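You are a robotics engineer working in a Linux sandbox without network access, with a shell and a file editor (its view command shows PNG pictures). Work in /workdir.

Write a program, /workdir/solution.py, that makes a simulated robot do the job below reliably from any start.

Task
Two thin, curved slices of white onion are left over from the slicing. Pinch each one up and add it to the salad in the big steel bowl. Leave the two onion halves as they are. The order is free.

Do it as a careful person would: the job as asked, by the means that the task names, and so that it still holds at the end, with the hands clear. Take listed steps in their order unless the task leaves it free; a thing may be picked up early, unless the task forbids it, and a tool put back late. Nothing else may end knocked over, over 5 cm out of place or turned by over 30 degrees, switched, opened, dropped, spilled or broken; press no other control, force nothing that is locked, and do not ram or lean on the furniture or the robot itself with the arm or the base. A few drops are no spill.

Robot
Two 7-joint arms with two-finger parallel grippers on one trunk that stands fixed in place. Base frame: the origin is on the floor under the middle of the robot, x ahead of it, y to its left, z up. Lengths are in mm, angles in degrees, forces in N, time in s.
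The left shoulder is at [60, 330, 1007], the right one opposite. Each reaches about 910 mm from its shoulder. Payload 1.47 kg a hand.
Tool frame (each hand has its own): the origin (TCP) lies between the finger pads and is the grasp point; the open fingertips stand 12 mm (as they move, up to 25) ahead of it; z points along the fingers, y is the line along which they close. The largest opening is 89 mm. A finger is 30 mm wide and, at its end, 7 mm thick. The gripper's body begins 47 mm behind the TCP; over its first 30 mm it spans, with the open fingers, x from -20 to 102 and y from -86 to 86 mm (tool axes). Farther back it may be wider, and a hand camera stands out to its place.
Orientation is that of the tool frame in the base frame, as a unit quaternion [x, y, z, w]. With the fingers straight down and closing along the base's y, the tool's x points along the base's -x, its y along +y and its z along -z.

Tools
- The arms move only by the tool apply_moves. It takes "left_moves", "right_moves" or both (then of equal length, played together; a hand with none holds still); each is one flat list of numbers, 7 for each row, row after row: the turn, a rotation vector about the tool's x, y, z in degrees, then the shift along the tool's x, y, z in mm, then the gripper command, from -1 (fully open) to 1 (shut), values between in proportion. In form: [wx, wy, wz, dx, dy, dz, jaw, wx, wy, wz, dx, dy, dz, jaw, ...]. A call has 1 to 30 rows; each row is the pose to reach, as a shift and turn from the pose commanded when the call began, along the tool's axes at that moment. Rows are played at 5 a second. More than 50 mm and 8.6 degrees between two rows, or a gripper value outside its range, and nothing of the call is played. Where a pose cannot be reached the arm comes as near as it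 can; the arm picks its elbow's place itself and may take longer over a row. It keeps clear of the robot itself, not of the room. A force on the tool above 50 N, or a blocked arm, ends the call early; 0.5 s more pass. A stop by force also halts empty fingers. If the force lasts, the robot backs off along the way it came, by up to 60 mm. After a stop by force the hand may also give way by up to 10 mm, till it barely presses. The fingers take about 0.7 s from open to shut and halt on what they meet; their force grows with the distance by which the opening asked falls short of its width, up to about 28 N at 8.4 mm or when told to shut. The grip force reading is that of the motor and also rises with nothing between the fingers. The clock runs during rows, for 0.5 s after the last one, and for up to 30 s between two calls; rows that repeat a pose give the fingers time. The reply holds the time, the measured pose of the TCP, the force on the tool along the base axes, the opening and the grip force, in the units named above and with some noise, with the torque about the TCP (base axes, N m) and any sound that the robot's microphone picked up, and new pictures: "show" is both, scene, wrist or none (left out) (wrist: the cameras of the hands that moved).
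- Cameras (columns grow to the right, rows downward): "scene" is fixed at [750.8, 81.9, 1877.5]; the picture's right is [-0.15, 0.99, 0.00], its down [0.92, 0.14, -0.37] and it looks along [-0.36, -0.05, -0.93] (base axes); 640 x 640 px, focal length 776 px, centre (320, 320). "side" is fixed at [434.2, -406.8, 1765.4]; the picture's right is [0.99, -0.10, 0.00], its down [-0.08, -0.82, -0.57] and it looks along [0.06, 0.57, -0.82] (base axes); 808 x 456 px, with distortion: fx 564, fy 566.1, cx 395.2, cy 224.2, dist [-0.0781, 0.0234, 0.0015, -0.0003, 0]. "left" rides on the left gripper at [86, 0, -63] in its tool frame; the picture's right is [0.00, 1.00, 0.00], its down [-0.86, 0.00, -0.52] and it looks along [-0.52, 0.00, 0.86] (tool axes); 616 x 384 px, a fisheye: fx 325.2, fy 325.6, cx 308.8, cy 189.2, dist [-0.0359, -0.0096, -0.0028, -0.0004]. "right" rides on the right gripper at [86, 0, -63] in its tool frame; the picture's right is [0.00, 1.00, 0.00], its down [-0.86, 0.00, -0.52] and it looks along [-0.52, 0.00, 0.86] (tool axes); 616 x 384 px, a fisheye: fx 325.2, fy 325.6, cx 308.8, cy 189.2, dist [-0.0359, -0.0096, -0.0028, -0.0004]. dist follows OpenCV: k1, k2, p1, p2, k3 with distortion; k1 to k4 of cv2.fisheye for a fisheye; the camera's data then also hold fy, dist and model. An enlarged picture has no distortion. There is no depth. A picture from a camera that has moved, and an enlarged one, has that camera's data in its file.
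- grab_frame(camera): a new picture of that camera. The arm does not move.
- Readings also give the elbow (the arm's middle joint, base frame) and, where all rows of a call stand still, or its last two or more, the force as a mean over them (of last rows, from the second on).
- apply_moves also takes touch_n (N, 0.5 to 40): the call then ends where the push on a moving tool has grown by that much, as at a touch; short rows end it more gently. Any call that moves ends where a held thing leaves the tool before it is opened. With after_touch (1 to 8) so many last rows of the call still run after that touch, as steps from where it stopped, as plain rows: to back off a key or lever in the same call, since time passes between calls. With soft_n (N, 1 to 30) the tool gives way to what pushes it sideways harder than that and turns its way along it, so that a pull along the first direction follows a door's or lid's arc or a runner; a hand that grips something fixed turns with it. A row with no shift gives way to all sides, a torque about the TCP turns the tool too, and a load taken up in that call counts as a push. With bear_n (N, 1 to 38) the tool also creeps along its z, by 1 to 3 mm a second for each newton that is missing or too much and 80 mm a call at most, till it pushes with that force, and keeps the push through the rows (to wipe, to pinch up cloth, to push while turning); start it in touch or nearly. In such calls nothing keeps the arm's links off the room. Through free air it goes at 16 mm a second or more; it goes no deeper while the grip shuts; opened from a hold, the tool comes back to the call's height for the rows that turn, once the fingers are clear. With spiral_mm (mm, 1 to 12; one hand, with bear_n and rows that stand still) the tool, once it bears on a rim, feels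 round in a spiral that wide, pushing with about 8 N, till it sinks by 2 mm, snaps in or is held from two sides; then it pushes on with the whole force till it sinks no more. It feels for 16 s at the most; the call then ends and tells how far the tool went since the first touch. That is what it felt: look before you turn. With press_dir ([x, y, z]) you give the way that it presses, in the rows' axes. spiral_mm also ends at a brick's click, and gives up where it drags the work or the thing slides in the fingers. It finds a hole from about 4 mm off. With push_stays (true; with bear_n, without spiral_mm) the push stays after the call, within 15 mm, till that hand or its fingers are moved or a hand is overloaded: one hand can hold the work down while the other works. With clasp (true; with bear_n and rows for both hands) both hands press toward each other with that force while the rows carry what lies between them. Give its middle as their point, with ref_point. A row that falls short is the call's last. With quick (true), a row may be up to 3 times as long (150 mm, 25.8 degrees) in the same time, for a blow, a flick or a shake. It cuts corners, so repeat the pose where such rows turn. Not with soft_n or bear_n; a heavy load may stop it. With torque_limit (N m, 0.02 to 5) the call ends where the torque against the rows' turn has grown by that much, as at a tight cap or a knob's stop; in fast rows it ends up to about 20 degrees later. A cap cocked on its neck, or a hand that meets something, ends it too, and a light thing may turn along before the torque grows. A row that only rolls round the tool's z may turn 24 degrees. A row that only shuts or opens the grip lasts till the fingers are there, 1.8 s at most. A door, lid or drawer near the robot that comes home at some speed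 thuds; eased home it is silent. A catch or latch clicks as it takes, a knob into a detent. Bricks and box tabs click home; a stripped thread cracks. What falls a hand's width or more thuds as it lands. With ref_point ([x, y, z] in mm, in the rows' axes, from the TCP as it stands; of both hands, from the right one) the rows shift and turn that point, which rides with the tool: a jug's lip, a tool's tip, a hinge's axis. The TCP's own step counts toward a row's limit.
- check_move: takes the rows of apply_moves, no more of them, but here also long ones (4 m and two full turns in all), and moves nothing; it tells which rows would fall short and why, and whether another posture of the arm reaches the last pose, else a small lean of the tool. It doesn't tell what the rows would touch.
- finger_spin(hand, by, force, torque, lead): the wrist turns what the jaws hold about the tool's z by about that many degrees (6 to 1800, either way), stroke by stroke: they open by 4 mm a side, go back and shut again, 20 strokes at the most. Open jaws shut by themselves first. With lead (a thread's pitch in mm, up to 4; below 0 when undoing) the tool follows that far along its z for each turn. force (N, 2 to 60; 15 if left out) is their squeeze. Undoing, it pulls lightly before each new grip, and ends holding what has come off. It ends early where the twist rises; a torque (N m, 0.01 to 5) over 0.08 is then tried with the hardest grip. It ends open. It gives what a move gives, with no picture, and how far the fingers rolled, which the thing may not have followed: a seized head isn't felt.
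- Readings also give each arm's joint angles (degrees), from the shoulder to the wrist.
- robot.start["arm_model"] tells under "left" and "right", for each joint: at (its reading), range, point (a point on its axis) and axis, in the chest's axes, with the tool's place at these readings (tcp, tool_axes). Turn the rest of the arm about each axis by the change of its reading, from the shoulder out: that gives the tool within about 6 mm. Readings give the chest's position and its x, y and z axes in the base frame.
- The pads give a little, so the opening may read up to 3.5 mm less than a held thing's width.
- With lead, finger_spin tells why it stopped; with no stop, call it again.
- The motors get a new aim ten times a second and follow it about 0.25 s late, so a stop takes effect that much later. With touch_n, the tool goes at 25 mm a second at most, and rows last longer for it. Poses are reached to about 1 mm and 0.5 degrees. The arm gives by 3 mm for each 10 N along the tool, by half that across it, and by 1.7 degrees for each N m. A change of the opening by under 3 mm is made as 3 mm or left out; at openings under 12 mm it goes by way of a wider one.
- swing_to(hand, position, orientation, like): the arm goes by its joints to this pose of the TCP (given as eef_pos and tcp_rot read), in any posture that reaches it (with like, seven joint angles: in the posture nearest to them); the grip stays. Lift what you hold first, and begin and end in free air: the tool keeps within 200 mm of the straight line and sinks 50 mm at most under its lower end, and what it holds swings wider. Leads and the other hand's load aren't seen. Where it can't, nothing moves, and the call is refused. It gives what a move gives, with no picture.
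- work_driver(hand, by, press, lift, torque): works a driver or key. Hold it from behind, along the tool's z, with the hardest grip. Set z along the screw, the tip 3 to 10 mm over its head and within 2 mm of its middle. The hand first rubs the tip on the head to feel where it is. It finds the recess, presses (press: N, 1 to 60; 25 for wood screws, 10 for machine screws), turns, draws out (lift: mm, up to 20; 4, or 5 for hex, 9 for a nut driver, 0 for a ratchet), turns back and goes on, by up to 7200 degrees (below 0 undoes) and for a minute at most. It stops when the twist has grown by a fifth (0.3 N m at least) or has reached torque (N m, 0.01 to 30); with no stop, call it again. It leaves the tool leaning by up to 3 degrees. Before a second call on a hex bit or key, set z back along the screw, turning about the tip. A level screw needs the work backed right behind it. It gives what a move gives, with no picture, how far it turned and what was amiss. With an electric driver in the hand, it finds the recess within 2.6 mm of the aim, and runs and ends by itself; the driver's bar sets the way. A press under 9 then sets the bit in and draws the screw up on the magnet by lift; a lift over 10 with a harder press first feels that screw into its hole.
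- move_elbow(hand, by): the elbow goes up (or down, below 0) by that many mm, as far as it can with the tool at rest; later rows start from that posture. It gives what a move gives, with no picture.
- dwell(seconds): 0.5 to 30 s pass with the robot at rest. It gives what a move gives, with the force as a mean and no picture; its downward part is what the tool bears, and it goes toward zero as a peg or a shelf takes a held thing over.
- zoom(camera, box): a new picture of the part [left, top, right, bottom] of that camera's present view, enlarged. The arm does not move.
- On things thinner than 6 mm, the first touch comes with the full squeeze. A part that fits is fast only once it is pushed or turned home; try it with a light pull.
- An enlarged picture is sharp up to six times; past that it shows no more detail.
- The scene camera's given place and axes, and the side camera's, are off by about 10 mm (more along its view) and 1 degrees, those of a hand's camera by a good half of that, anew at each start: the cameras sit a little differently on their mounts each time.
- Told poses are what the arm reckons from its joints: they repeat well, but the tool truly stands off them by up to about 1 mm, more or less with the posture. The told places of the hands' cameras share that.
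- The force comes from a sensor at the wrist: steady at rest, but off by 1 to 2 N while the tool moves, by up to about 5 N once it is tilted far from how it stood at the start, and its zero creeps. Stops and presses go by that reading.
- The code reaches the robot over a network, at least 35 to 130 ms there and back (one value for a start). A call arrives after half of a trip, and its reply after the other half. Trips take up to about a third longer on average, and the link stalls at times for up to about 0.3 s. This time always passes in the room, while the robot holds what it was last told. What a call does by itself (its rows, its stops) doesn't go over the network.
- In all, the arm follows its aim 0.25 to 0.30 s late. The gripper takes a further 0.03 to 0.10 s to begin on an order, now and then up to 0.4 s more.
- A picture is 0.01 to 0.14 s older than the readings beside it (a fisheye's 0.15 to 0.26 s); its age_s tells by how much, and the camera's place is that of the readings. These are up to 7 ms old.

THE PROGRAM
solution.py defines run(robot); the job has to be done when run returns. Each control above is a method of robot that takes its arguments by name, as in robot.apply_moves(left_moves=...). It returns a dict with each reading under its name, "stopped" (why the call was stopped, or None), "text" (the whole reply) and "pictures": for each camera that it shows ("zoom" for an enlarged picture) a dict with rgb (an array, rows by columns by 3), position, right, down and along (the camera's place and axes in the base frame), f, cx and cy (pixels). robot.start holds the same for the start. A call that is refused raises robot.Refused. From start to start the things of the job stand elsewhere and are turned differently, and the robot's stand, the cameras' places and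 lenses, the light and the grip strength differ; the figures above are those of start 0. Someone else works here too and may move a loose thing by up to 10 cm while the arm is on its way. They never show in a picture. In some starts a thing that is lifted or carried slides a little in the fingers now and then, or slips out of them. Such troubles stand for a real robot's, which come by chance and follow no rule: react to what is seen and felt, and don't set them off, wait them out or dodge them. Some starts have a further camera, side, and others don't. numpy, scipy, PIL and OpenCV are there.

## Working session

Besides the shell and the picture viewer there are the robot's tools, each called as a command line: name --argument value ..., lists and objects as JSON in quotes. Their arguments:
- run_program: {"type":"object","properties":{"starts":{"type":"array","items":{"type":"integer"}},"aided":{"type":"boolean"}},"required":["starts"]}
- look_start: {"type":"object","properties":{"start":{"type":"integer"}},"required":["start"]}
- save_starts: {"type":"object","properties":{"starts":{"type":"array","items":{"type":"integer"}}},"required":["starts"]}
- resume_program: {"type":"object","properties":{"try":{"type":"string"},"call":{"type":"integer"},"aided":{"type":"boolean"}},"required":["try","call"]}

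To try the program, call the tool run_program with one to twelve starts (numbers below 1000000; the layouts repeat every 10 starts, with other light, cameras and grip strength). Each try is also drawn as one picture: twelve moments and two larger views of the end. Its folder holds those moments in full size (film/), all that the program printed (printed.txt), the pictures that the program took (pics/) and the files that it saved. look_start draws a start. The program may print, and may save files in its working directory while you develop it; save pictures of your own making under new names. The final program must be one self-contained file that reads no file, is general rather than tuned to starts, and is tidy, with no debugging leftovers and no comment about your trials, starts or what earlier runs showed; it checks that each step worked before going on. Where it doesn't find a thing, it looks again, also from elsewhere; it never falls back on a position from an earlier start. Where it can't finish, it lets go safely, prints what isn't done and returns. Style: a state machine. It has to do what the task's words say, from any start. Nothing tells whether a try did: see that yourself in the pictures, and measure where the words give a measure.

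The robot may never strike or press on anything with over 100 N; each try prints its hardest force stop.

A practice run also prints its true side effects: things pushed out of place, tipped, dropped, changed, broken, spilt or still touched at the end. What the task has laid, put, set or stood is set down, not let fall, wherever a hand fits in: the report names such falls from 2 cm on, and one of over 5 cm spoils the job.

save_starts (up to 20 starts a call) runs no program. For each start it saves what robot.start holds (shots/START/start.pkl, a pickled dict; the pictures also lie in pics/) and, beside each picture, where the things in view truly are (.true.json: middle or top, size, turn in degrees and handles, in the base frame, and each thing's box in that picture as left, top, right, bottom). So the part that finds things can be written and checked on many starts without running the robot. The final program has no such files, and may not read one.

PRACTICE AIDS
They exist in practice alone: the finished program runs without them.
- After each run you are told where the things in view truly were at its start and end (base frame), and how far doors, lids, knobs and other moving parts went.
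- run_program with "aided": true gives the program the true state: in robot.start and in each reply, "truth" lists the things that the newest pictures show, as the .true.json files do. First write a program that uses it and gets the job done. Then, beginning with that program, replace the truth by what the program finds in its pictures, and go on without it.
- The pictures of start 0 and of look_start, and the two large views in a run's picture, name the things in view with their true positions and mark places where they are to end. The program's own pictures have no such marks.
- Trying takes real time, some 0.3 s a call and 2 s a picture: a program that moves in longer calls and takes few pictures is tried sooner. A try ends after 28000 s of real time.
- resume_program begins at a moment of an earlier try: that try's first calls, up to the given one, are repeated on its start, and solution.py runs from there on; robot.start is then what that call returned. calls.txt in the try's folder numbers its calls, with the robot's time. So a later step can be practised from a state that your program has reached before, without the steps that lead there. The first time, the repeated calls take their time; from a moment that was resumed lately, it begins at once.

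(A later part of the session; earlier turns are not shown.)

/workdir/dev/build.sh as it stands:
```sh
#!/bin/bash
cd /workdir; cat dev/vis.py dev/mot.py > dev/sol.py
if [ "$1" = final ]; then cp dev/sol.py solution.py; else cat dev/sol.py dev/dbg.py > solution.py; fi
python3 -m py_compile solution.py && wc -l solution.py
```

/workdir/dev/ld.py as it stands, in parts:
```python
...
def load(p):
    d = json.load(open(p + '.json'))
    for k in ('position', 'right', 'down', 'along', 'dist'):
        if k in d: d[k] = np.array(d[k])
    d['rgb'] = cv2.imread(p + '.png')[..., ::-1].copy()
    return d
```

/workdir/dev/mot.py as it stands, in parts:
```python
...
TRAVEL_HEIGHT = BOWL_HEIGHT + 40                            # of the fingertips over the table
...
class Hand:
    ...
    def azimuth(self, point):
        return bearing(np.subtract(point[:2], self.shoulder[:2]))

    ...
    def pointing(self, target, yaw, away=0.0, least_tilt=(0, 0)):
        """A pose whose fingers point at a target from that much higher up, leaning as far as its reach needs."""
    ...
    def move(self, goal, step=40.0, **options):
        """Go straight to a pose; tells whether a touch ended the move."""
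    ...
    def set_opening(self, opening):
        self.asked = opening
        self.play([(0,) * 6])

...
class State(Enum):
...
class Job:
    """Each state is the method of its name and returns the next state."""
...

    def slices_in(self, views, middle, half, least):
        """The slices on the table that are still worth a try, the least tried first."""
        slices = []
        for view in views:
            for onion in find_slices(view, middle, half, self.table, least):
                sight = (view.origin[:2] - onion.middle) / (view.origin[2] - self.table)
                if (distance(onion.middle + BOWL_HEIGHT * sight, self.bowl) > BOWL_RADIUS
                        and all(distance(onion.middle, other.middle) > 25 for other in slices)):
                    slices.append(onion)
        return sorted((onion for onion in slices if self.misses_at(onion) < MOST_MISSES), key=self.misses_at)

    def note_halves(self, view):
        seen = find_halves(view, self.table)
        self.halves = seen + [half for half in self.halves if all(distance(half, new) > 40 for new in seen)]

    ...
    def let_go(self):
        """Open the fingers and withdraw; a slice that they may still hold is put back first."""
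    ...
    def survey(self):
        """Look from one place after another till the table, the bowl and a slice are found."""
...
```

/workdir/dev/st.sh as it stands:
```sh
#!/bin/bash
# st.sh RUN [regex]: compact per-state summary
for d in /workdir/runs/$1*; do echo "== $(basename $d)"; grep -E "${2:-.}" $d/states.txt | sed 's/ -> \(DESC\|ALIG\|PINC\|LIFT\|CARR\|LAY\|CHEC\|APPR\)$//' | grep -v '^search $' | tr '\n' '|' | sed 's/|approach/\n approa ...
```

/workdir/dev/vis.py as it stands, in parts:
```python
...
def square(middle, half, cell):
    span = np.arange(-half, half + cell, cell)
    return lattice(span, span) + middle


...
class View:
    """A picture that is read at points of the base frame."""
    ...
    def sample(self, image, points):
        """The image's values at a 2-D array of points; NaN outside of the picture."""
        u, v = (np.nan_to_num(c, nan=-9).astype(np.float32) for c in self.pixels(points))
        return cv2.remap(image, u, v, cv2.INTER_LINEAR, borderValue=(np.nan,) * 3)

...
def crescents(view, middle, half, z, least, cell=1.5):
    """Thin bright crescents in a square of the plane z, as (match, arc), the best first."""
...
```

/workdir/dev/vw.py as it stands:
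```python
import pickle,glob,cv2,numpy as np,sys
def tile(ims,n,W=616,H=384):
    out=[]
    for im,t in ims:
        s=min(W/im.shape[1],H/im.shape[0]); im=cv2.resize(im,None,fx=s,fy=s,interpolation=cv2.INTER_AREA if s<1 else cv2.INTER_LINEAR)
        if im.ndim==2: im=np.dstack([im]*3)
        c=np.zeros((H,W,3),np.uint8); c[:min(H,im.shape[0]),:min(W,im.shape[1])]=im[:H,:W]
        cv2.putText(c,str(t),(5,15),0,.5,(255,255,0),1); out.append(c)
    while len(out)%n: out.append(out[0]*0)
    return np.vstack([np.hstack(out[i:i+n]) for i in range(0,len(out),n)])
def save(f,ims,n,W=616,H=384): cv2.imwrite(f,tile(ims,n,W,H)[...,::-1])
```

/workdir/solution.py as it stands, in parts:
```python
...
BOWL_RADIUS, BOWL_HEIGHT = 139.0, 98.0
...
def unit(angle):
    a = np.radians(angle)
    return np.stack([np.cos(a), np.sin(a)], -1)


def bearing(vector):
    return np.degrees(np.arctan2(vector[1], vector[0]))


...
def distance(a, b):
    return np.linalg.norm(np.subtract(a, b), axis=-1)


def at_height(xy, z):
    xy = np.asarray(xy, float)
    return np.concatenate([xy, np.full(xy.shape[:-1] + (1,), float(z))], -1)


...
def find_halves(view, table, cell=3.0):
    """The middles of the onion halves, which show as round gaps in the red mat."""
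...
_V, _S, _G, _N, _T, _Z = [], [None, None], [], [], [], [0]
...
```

```bash
cd /workdir; dev/st.sh 025 | cut -c1-620
```

```text
== 025_start1
survey table 884.0 bowl [464. 178.] halves [([768., -24.]), ([ 795., -117.])] seen [(([680.1, -15.1]), 151), (([680., -94.]), 149)]
 approach right [680.4 -15.9] h152 tw216 pitch 0 roll 0.0 w30 |descend (-2.1 0.1 0) table 882.3|align (0.5 -0.2 0)|pinch 10.8:11.2/0.8 h0.8 max 1.1|lift g0.9|carry |lay bowl [464. 178.] at [463.9 178.3] tips 922 g0.7 touch False|check 1
 approach right [680.7 -95.4] h149 tw218 pitch 0 roll 0.0 w30 |descend (-2.4 0.4 -0) table 882.3|align (-1.3 -0.8 -1) (0.4 0.3 -0)|pinch 11.7:12.0/1.1 h1.1 max 1.7|lift g1.1|carry |lay bowl [464. 178.] at [434.2 183.2] tips 923 g1.1 touch False|check 2 -> FINI|finish  -> None|
== 025_start39
survey table 879.3 bowl [494. 123.] halves [([771., -63.]), ([ 798., -159.]), ([714., -15.])] seen [(([707. , -43.7]), 148), (([ 673.2, -149.3]), 298)]
 approach 
 approach right [ 673.  -159.1] h300 tw194 pitch 0 roll 0.0 w30 |descend (0.8 -2.6 2) table 883.1|align (-4.0 -0.4 1) (0.1 -0.1 -1)|pinch 12.1:12.0/0.4 11.3:11.5/1.2 h1.0 max 1.5|lift g1.3|carry |lay bowl [494. 123.] at [496.4 127.9] tips 923 g1.5 touch False|check 1
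 approach right [ 673.  -159.1] h300 tw194 pitch 0 roll 0.0 w30  -> SURV|survey table 883.1 bowl [487. 127.] halves [([768., -66.]), ([ 795., -162.])] seen [(([704.9, -46.4]), 149)]
 approach right [707.8 -51. ] h149 tw215 pitch -18 roll -0.0 w11 [-56.3 -97.5]|descend  table 882.7 -> DRAW|draw  -> RECO|recover  -> SURV|survey table 882.7 bowl [487. 129.] halves [([768., -66.]), ([ 792., -159.])] seen [(([ 658.5, -103.8]), 72)]
 approach right [ 660.9 -107.9] h72 tw322 pitch 0 roll 0.0 w30 |descend (-2.0 -2.6 0) table 882.9|align (-0.8 -0.5 0)|pinch 10.8:11.2/1.0 h1.3 max 1.9|lift g1.1|carry |lay bowl [487. 129.] at [503.7 153.4] tips 929 g0.9 touch False|check 3 -> FINI|finish  -> None|
== 025_start46
survey table 888.1 bowl [520.  56.] halves [([ 813., -123.]), ([ 843., -222.]), ([543.,  51.])] seen [(([736.6, -66.9]), 136), (([ 727., -229.]), 51)]
 approach right [740.1 -62.3] h136 tw205 pitch -12 roll 0.0 w30 |descend (-4.3 2.8 2) table 882.1|align (2.0 -0.2 -1) (0.5 0.5 0)|pinch 8.7:9.1/0.5 h0.7 max 0.7|lift g0.4|carry |lay bowl [520.  56.] at [515.   58.4] tips 922 g0.3 touch False|check 1
 approach right [ 731.2 -225.7] h51 tw132 pitch 0 roll 0.0 w30 |descend (-5.1 1.3 -3) table 881.9|align (1.8 0.2 2) (1.3 -1.1 0) (-0.6 0.9 0)|pinch 12.2:11.9/0.4 11.2:11.9/1.3 h0.7 max 1.6|lift g1.4|carry |lay bowl [520.  56.] at [529.2  85.3] tips 925 g1.5 touch False|check 2 -> FINI|finish  -> None|
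== 025_start48
survey table 880.5 bowl [468.   7.] halves [([768., -72.]), ([ 792., -165.]), ([ 867., -255.]), ([ 978., -201.]), ([ 915., -147.])] seen [(([704.2, -35.3]), 313), (([ 677.1, -141.5]), 149)]
 approach right [710.4 -32.7] h313 tw183 pitch -1 roll -0.0 w38 |descend (-0.1 0.8 -0) table 882.4|align (-2.0 0.5 0) (-0.6 -0.1 -1)|pinch 10.0:10.4/1.3 h0.9 max 2.2|lift g1.6|carry |lay bowl [468.   7.] at [475.    0.2] tips 921 g1.3 touch False|check 1
 approach right [ 682.3 -139.5] h149 tw222 pitch 0 roll 0.0 w30 |descend (-1.0 0.2 1) table 882.4|align (-0.4 -0.7 0)|pinch 12.1:11.9/0.4 11.2:11.9/1.4 h1.4 max 1.9|lift g1.5|carry |lay bowl [468.   7.] at [443.5  11. ] tips 924 g1.5 touch False|check 2 -> FINI|finish  -> None|
```

View /workdir/runs/025_start46/film.png

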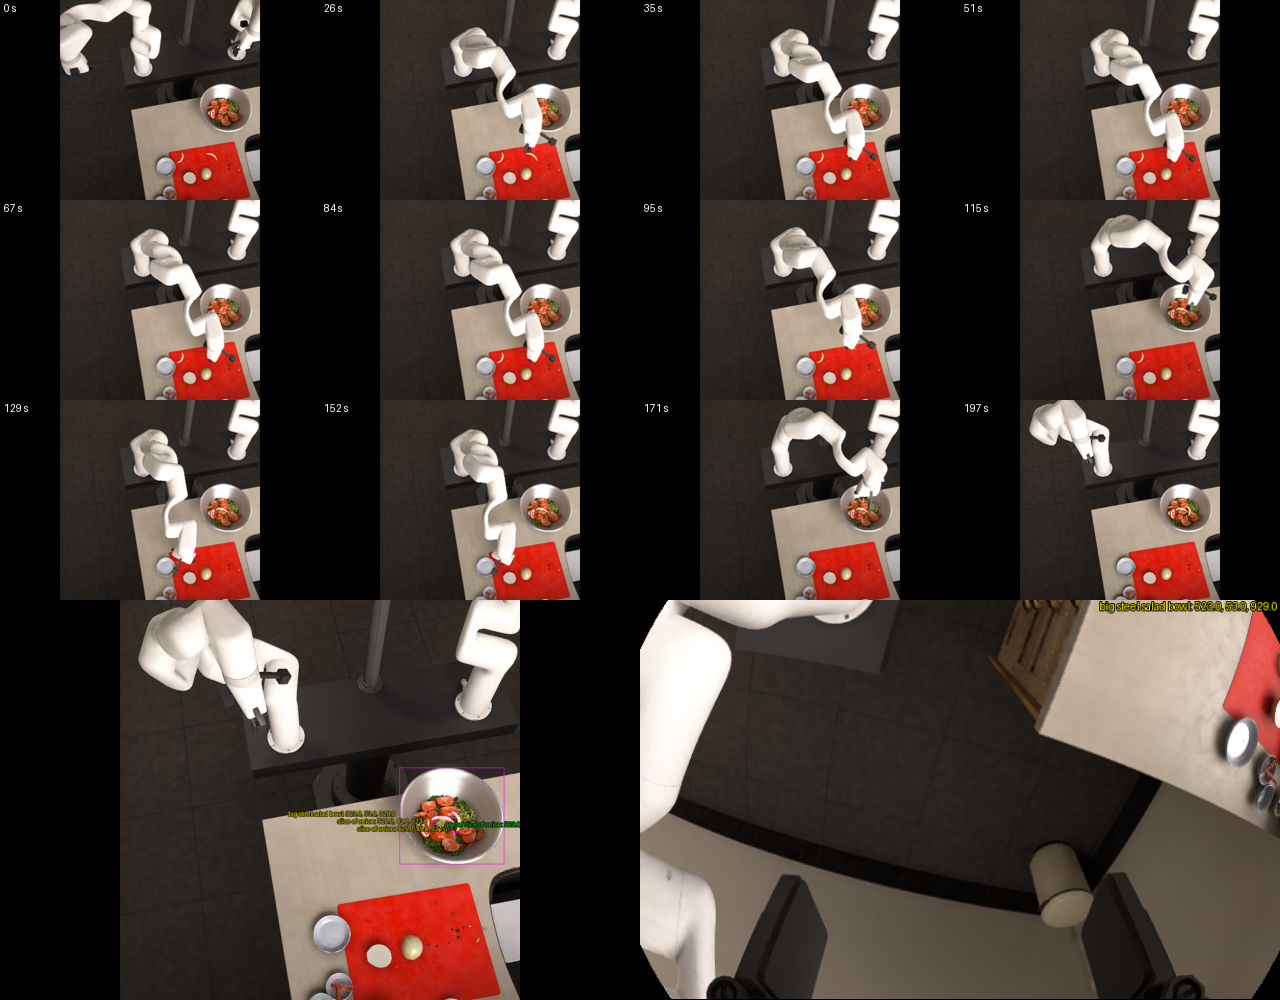

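```bash
cd /workdir/dev; python3 - <<'E'
s=open('mot.py').read()
def rep(a,b):
    global s
    assert s.count(a)==1,(s.count(a),a)
    s=s.replace(a,b)
rep('''    def slices_in(self, views''','''    def off_bowl(self, view, xy):
        """How far the line of sight to a place on the table passes outside of the bowl's rim."""
        sight = (view.origin[:2] - xy) / (view.origin[2] - self.table)
        return distance(xy + BOWL_HEIGHT * sight, self.bowl) - BOWL_RADIUS

    def slices_in(self, views''')
rep('''                sight = (view.origin[:2] - onion.middle) / (view.origin[2] - self.table)
                if (distance(onion.middle + BOWL_HEIGHT * sight, self.bowl) > BOWL_RADIUS
                        and all(distance(onion.middle, other.middle) > 25 for other in slices)):
''','''                if self.off_bowl(view, onion.middle) > -5 and all(distance(onion.middle, o.middle) > 25 for o in slices):
''')
rep("seen = find_halves(view, self.table)","seen = [half for half in find_halves(view, self.table) if self.off_bowl(view, half) > 15]")
open('mot.py','w').write(s)
E
cat > awk.py <<'E'

def run(robot):
    import pickle
    first = np.array([t for t in robot.start['truth'] if t['name'] == 'slice of onion'][0]['centre'][:2]) if 0 else None
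    J = Job(robot)
    J.survey()
    key = np.r_[J.bowl, np.sort([o.middle[1] for o in J.waiting])[:2]]
    LAY = [(490,170,-133,-37),(467,176,-93,-15),(402,73,-214,-103),(440,70,-220,-78),(440,70,-197,-76),(485,113,-143,-43),(523,53,-226,-64),(459,115,-172,-41),(471,2,-140,-34),(490,120,-156,-50)]
    k = int(np.argmin([np.abs(key - l).sum() for l in LAY]))
    try:
        for sc in SCEN[k]:
            st = State.APPROACH
            while st is not State.CARRY: st = getattr(J, st.name.lower())()
            H = J.hand
            if sc[0] == 'bowl':      # radius, bearing off the way to the pick place, tangent off radial
                a = bearing(J.onion.middle - J.bowl) + sc[2]; xy = J.bowl + sc[1] * unit(a); yaw = a + sc[3]; h = TRAVEL_HEIGHT - 15
            elif sc[0] == 'half':    # index, distance, bearing, tangent off radial
                hs = sorted([h for h in J.halves if distance(h, J.onion.middle) < 190], key=lambda h: h[0])
                xy = hs[sc[1]] + sc[2] * unit(sc[3]); yaw = sc[3] + sc[4]; h = 12 if sc[2] > 60 else 38
            else:                    # shift, tangent off the azimuth
                xy = J.onion.middle + sc[1]; yaw = H.azimuth(xy) + sc[2]; h = 14
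            if not 90 <= (yaw - H.azimuth(xy)) % 360 <= 270: yaw += 180
            t = at_height(xy, J.table + h)
            H.move(H.pointing(t, yaw, max(0, TRAVEL_HEIGHT - h))); H.move(H.pointing(t, yaw), step=15)
            H.set_opening(22); J.holding = False; J.let_go()
            _T.append(f'PLACED {sc} at {xy} -> None')
        del _T[:-1]; _T.append(f'SCEN {SCEN[k]} -> None'); del _V[:]
        J.waiting = []; J.misses = []
        J.run()
    finally:
        open('log.txt', 'w').write('\n'.join(_LOG)); open('states.txt', 'w').write('\n'.join(_T) + '\n'); pickle.dump(_V, open('views.pkl', 'wb'))
E
./build.sh; cat awk.py >> ../solution.py; cat >> ../solution.py <<'E'
SCEN = {0: [('bowl', 170, 0, 90), ('shift', (95, 10), 90)], 1: [('bowl', 155, -15, 45), ('half', 0, 48, 90, 90)],
        2: [('bowl', 185, 0, 0), ('bowl', 160, -30, 90)], 3: [('bowl', 175, 10, 70), ('half', 0, 62, 200, 0)]}
E
```

```text
967 solution.py
```

run_program --starts '[0,1,2,3]' --aided true

```text
start 0: the program crashed; ended at 124 s after 102 calls; force stops 0; side effects: onion half is still touched; onion slice is still touched; picture: runs/026_start0/film.png
truly, at the start (base frame, mm): slice of onion middle [686.0, -123.0, 883.0], turned 59.0 degrees; big steel salad bowl middle [490.0, 170.0, 929.0], turned -90.0 degrees; slice of onion middle [686.0, -30.0, 883.0], turned -32.0 degrees; slice of tomato middle [415.0, 174.0, 921.0], turned -80.0 degrees; slice of tomato middle [424.0, 175.0, 916.0], turned -90.0 degrees; strip of chilli middle [415.0, 124.0, 918.0], turned -78.0 degrees; slice of tomato middle [437.0, 92.0, 926.0], turned -90.0 degrees; pinch of chopped herbs middle [413.0, 160.0, 917.0], turned -88.0 degrees; slice of tomato middle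 [459.0, 197.0, 919.0], turned -89.0 degrees; slice of tomato middle [445.0, 169.0, 910.0], turned -90.0 degrees; slice of tomato middle [443.0, 118.0, 914.0], turned -92.0 degrees; pinch of chopped herbs middle [423.0, 206.0, 915.0], turned -91.0 degrees; slice of tomato middle [465.0, 129.0, 917.0], turned -91.0 degrees; slice of tomato middle [456.0, 207.0, 911.0], turned -89.0 degrees; pinch of chopped herbs middle [434.0, 126.0, 903.0], turned -90.0 degrees; strip of chilli middle [477.0, 219.0, 916.0], turned -74.0 degrees
truly, at the end (base frame, mm): slice of onion middle [797.0, -119.0, 913.0], turned -53.0 degrees; big steel salad bowl middle [490.0, 170.0, 929.0], turned -90.0 degrees; slice of onion middle [597.0, 46.0, 882.0], turned 69.0 degrees; half onion middle [784.0, -115.0, 894.0], turned -90.0 degrees; half onion middle [776.0, -24.0, 895.0], turned -90.0 degrees; strip of chilli middle [833.0, -218.0, 896.0], turned -88.0 degrees; strip of chilli middle [840.0, -221.0, 895.0], turned -89.0 degrees; sliver of onion middle [720.0, -215.0, 885.0], turned -90.0 degrees; lilac dish of chilli strips middle [834.0, -228.0, 890.0], turned -90.0 degrees; red cutting mat middle [780.0, -14.0, 881.0], turned -92.0 degrees; pale blue saucer middle [705.0, -219.0, 891.0], turned -90.0 degrees; strip of chilli middle [857.0, -233.0, 901.0], turned -90.0 degrees; strip of chilli middle [857.0, -237.0, 899.0], turned -91.0 degrees; steel spoon middle [934.0, -190.0, 926.0], turned -117.0 degrees; blue-rimmed bowl of dressing middle [951.0, -151.0, 908.0], turned -90.0 degrees; grey-blue dish of lime juice middle [872.0, -280.0, 893.0], turned -90.0 degrees
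truly, parts that move: top drawer slides from 0 (shut) to 475 (open) mm: 0 at the start, 0 to 0 on the way, 0 at the end
Traceback (most recent call last):
  File "solution.py", line 991, in run
    H.move(H.pointing(t, yaw, max(0, TRAVEL_HEIGHT - h))); H.move(H.pointing(t, yaw), step=15)
                                                           ~~~~~~^^^^^^^^^^^^^^^^^^^^^^^^^^^^^
  File "solution.py", line 430, in move
    raise Blocked(f'the {self.side} hand fell short')
<run_path>.Blocked: the right hand fell short

start 1: the program ran to its end; ended at 595 s after 384 calls; force stops 0; side effects: none; picture: runs/026_start1/film.png
truly, at the start (base frame, mm): slice of onion middle [690.0, -100.0, 883.0], turned -90.0 degrees; big steel salad bowl middle [467.0, 176.0, 929.0], turned 8.0 degrees; slice of onion middle [690.0, -20.0, 883.0], turned -90.0 degrees; slice of tomato middle [405.0, 157.0, 919.0], turned 10.0 degrees; strip of chilli middle [395.0, 197.0, 917.0], turned 13.0 degrees; strip of chilli middle [410.0, 189.0, 919.0], turned 17.0 degrees; slice of tomato middle [396.0, 163.0, 915.0], turned 10.0 degrees; strip of chilli middle [399.0, 203.0, 916.0], turned 16.0 degrees; strip of chilli middle [420.0, 156.0, 916.0], turned 24.0 degrees; strip of chilli middle [418.0, 198.0, 917.0], turned 1.0 degrees; strip of chilli middle [436.0, 193.0, 917.0], turned 9.0 degrees; strip of chilli middle [430.0, 166.0, 914.0], turned 6.0 degrees; slice of tomato middle [405.0, 195.0, 911.0], turned 5.0 degrees; slice of tomato middle [444.0, 142.0, 919.0], turned 9.0 degrees; strip of chilli middle [445.0, 192.0, 917.0], turned 19.0 degrees; slice of tomato middle [423.0, 165.0, 910.0], turned 8.0 degrees
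truly, at the end (base frame, mm): slice of onion middle [773.0, 11.0, 883.0], turned -149.0 degrees; big steel salad bowl middle [467.0, 176.0, 929.0], turned 8.0 degrees; slice of onion middle [474.0, 127.0, 918.0], turned -137.0 degrees; slice of tomato middle [422.0, 224.0, 912.0], turned 8.0 degrees; strip of chilli middle [399.0, 203.0, 916.0], turned 16.0 degrees; strip of chilli middle [395.0, 197.0, 917.0], turned 13.0 degrees; pinch of chopped herbs middle [416.0, 228.0, 903.0], turned 8.0 degrees; strip of chilli middle [418.0, 198.0, 917.0], turned 1.0 degrees; strip of chilli middle [410.0, 189.0, 919.0], turned 17.0 degrees; slice of tomato middle [405.0, 195.0, 911.0], turned 5.0 degrees; pinch of chopped herbs middle [450.0, 240.0, 903.0], turned 8.0 degrees; slice of tomato middle [469.0, 235.0, 911.0], turned 8.0 degrees; pinch of chopped herbs middle [401.0, 199.0, 903.0], turned 8.0 degrees; strip of chilli middle [436.0, 193.0, 917.0], turned 9.0 degrees; slice of tomato middle [430.0, 191.0, 912.0], turned 8.0 degrees; strip of chilli middle [445.0, 192.0, 917.0], turned 18.0 degrees
truly, parts that move: top drawer slides from 0 (shut) to 475 (open) mm: 0 at the start, 0 to 0 on the way, 0 at the end
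Not done: 1 of 2 slices are known to be in the salad

start 2: the program ran to its end; ended at 608 s after 517 calls; force stops 0; side effects: none; picture: runs/026_start2/film.png
truly, at the start (base frame, mm): slice of onion middle [649.0, -218.0, 883.0], turned -64.0 degrees; big steel salad bowl middle [402.0, 73.0, 929.0], turned 180.0 degrees; slice of onion middle [644.0, -92.0, 883.0], turned 39.0 degrees; strip of chilli middle [376.0, 42.0, 922.0], turned 180.0 degrees; slice of tomato middle [324.0, 126.0, 926.0], turned -180.0 degrees; slice of tomato middle [361.0, 99.0, 917.0], turned 179.0 degrees; slice of tomato middle [418.0, 72.0, 918.0], turned -179.0 degrees; strip of chilli middle [422.0, 54.0, 917.0], turned -169.0 degrees; slice of tomato middle [430.0, 103.0, 919.0], turned -179.0 degrees; slice of tomato middle [389.0, 44.0, 916.0], turned -180.0 degrees; strip of chilli middle [368.0, 63.0, 913.0], turned -173.0 degrees; strip of chilli middle [430.0, 52.0, 917.0], turned -180.0 degrees; slice of tomato middle [407.0, 148.0, 921.0], turned -170.0 degrees; slice of tomato middle [400.0, 72.0, 911.0], turned 180.0 degrees; slice of tomato middle [350.0, 120.0, 914.0], turned 178.0 degrees; slice of tomato middle [408.0, 139.0, 916.0], turned -180.0 degrees
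truly, at the end (base frame, mm): slice of onion middle [430.0, -71.0, 882.0], turned 36.0 degrees; big steel salad bowl middle [402.0, 73.0, 929.0], turned 180.0 degrees; slice of onion middle [567.0, -14.0, 883.0], turned -27.0 degrees; strip of chilli middle [356.0, 149.0, 918.0], turned -168.0 degrees; slice of tomato middle [324.0, 126.0, 926.0], turned -180.0 degrees; slice of tomato middle [407.0, 148.0, 921.0], turned -170.0 degrees; crumb of minced pork middle [379.0, 144.0, 910.0], turned -179.0 degrees; pinch of chopped herbs middle [393.0, 150.0, 918.0], turned -178.0 degrees; slice of tomato middle [408.0, 139.0, 916.0], turned -180.0 degrees; slice of tomato middle [350.0, 120.0, 914.0], turned 178.0 degrees; pinch of chopped herbs middle [358.0, 129.0, 903.0], turned 180.0 degrees
LIFT: the slice did not come up
LIFT: the slice did not come up
LIFT: the slice did not come up
LIFT: the slice did not come up
Not done: 0 of 2 slices are known to be in the salad

start 3: the program ran to its end; ended at 363 s after 256 calls; force stops 0; side effects: none; picture: runs/026_start3/film.png
truly, at the start (base frame, mm): slice of onion middle [611.0, -217.0, 883.0], turned 108.0 degrees; big steel salad bowl middle [440.0, 70.0, 929.0], turned -90.0 degrees; slice of onion middle [661.0, -86.0, 883.0], turned -95.0 degrees; slice of tomato middle [365.0, 74.0, 921.0], turned -80.0 degrees; slice of tomato middle [409.0, 98.0, 919.0], turned -89.0 degrees; slice of tomato middle [430.0, 134.0, 919.0], turned -88.0 degrees; slice of tomato middle [374.0, 75.0, 916.0], turned -90.0 degrees; strip of chilli middle [427.0, 119.0, 916.0], turned -74.0 degrees; slice of tomato middle [406.0, 107.0, 911.0], turned -89.0 degrees; slice of tomato middle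 [441.0, 86.0, 918.0], turned -89.0 degrees; strip of chilli middle [436.0, 108.0, 914.0], turned -92.0 degrees; slice of tomato middle [437.0, 142.0, 915.0], turned -88.0 degrees; strip of chilli middle [461.0, 124.0, 919.0], turned -81.0 degrees; pinch of chopped herbs middle [373.0, 106.0, 915.0], turned -91.0 degrees; slice of tomato middle [395.0, 69.0, 910.0], turned -90.0 degrees; strip of chilli middle [459.0, 90.0, 917.0], turned -79.0 degrees
truly, at the end (base frame, mm): slice of onion middle [429.0, 72.0, 921.0], turned 51.0 degrees; big steel salad bowl middle [440.0, 70.0, 929.0], turned -90.0 degrees; slice of onion middle [598.0, -5.0, 883.0], turned -103.0 degrees; slice of tomato middle [430.0, 134.0, 919.0], turned -88.0 degrees; slice of tomato middle [437.0, 142.0, 915.0], turned -88.0 degrees
Not done: 1 of 2 slices are known to be in the salad
```

```bash
cd /workdir; for s in 1 2 3; do echo == $s; grep -v -e PLACED -e '^recover' -e '^draw' -e '^carry' runs/026_start$s/states.txt | sed 's/ halves .* seen / seen /; s/table [0-9.]* bowl//; s/ -> .*//; s/approach/\nA/; s/  */ /g' | tr '\n' '|' | sed 's/||/\n/g' | cut -c1-260 | head -16; done
```

```text
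== 1
SCEN [('bowl', 155, -15, 45), ('half', 0, 48, 90, 90)]|survey [463. 178.] seen [(([773.3, 23.4]), 91), (([551.3, 42.7]), 80)]
A 
A right [553.2 42.2] h79 tw117 pitch 24 roll 0.0 w38 |descend (-1.6 0.5 2) table 880.5|align (1.2 -1.0 -1) (-0.4 1.4 0) (1.2 -0.1 1)|pinch 7.2:7.2/1.5 h1.3 max 2.3|lift g1.2|lay bowl [463. 178.] at [464.5 147.4] tips 927 g0.0 touch False|check 1
A right [553.2 42.2] h79 tw117 pitch 24 roll 0.0 w38 |survey [465. 178.] seen [(([775.1, 22.1]), 90)]
A 
A |survey [463. 179.] seen [(([646.9, 147.6]), 337), (([ 997.5, -317.8]), 259), (([ 827.6, -220.3]), 131), (([ 888.9, -334.5]), 252), (([643.3, 71.9]), 298)]
A 
A 
A right [ 827.6 -220.3] h132 tw213 pitch -24 roll -0.0 w30 
A 
A left [643.3 71.9] h299 tw217 pitch 21 roll 0.0 w38 |survey [465. 178.] seen [(([592.5, 112.2]), 311), (([645.4, 69.9]), 296), (([ 856.3, -271. ]), 252), (([ 986.7, -312.4]), 242), (([646.7, 149.4]), 337), (([ 825.4, -220.7]), 134)]
A 
A left [645.4 69.9] h296 tw43 pitch -21 roll -0.0 w34 |survey [465. 178.] seen [(([420.8, 167.9]), 232), (([650.9, 206.3]), 343), (([647.5, 70.2]), 296), (([ 984.2, -310.6]), 240), (([646.5, 149.7]), 337), (([ 880.3, -328.8]), 244)]
A 
A 
A left [647.5 70.2] h297 tw216 pitch 15 roll 0.0 w38 
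== 2
SCEN [('bowl', 185, 0, 0), ('bowl', 160, -30, 90)]|survey [401. 78.] seen [(([556.6, -21.1]), 215)]
A left [558.1 -20.6] h216 tw160 pitch 12 roll 0.0 w30 |descend (-2.2 -0.9 -2) table 879.9|align (-0.1 -0.9 -0)|pinch 8.5:8.8/0.7 h1.1 max 1.2|lift g0.1|survey [402. 78.] seen [(([557.4, -20.3]), 213)]
A left [557.3 -17.8] h212 tw165 pitch 12 roll 0.0 w34 |descend (-3.2 0.2 0) table 879.9|align (-1.0 0.4 -1)|pinch 8.5:9.2/0.5 h0.9 max 0.8|lift g0.1|survey [402. 79.] seen [(([429.5, -84. ]), 276)]
A 
A |survey [400. 78.] seen [(([557.8, -19.8]), 215)]
A left [558.8 -18.4] h216 tw160 pitch 12 roll 0.0 w30 |descend (-1.6 -0.0 -3) table 879.8|align (0.5 2.6 4) (-2.5 0.0 2) (-0.4 -0.4 -1)|pinch 9.3:9.2/1.4 h0.7 max 1.7|lift g0.1|survey [402. 78.] seen [(([556.8, -19.6]), 218)]
A left [557.3 -19.4] h218 tw163 pitch 15 roll 0.0 w30 |descend (-3.3 -0.6 -2) table 880.0|align (-2.1 -0.8 0) (-1.2 0.7 1) (-0.5 -0.3 -1)|pinch 8.5:8.8/0.3 8.1:8.4/1.2 h0.9 max 1.6|lift g0.0|survey [402. 78.] seen [(([428.5, -83.4]), 274)]
A 
A |survey [400. 79.] seen [(([608.2, -54.7]), 315), (([601.5, -28.5]), 320)]
A right [608.2 -54.7] h316 tw199 pitch 0 roll 0.0 w30 
A right [601.5 -28.5] h320 tw201 pitch 0 roll 0.0 w30 
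A right [601.5 -28.5] h320 tw201 pitch 0 roll 0.0 w30 |survey [400. 79.] seen [(([529.7, 54.6]), 327)]
A 
A |survey [400. 79.] seen [(([516.2, 37. ]), 315)]
A 
A |survey [402. 78.] seen []|finish |
== 3
SCEN [('bowl', 175, 10, 70), ('half', 0, 62, 200, 0)]|survey [440. 76.] seen [(([ 657.6, -139. ]), 279)]
A right [ 666.7 -141.2] h280 tw173 pitch 0 roll 0.0 w30 |descend (0.3 1.1 1) table 882.6|align (0.1 -0.1 1)|pinch 11.2:11.6/2.0 h1.0 max 2.5|lift g1.2|lay bowl [440. 76.] at [439.5 75.6] tips 926 g1.4 touch False|check 1
A right [ 666.7 -141.2] h280 tw173 pitch 0 roll 0.0 w30 |survey [438. 76.] seen [(([ 927.9, -412.5]), 241), (([612.9, 42.1]), 350), (([589.3, 3.8]), 137), (([607.7, 102.5]), 340)]
A 
A 
A 
A 
A |survey [444. 68.] seen [(([590. , 6.5]), 136)]
A 
A |survey [438. 76.] seen [(([641.7, 46.3]), 314), (([551.6, 17.7]), 312), (([ 927.5, -409.7]), 240), (([601. , 35.9]), 333), (([608.4, 101.6]), 338)]
A left [641.7 46.3] h314 tw70 pitch -21 roll -0.0 w30 
A 
A 
A 
A 
A |survey [436. 78.] seen [(([645.6, 51.2]), 316), (([557.4, 24.8]), 313)]
```

```bash
cd /workdir/dev; cat > t15.py <<'E'
import pickle,glob,cv2,numpy as np
from vis import *
from vw import save
ims=[]
for s,pts in ((1,[(553,42)]),(2,[(557,-20),(429,-80)]),(3,[(596,-2)])):
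    V=[v for v in pickle.load(open(f'/workdir/runs/026_start{s}/views.pkl','rb')) if v['state']=='survey']
    for p in pts:
        seen=set();row=[]
        for v in V if s>1 else V[:3]:
            k=(v['side'],round(v['p'][0],-1),round(v['p'][1],-1))
            if k in seen: continue
            seen.add(k); w=View(v['pic'],v['off'])
            c=crescents(w,p,25,884,.1)
            row.append((np.nan_to_num(w.sample(w.rgb,at_height(square(p,70,.7),884))).astype(np.uint8),f'{s} {k[0][0]}{k[1]:.0f},{k[2]:.0f} {c[0][0] if c else 0:.2f}'))
        ims+=(row+[(np.zeros((9,9,3),np.uint8),'')]*6)[:6]
save('../v/a.png',ims,6,200,200)
E
python3 t15.py
```

```text
(no output)
```

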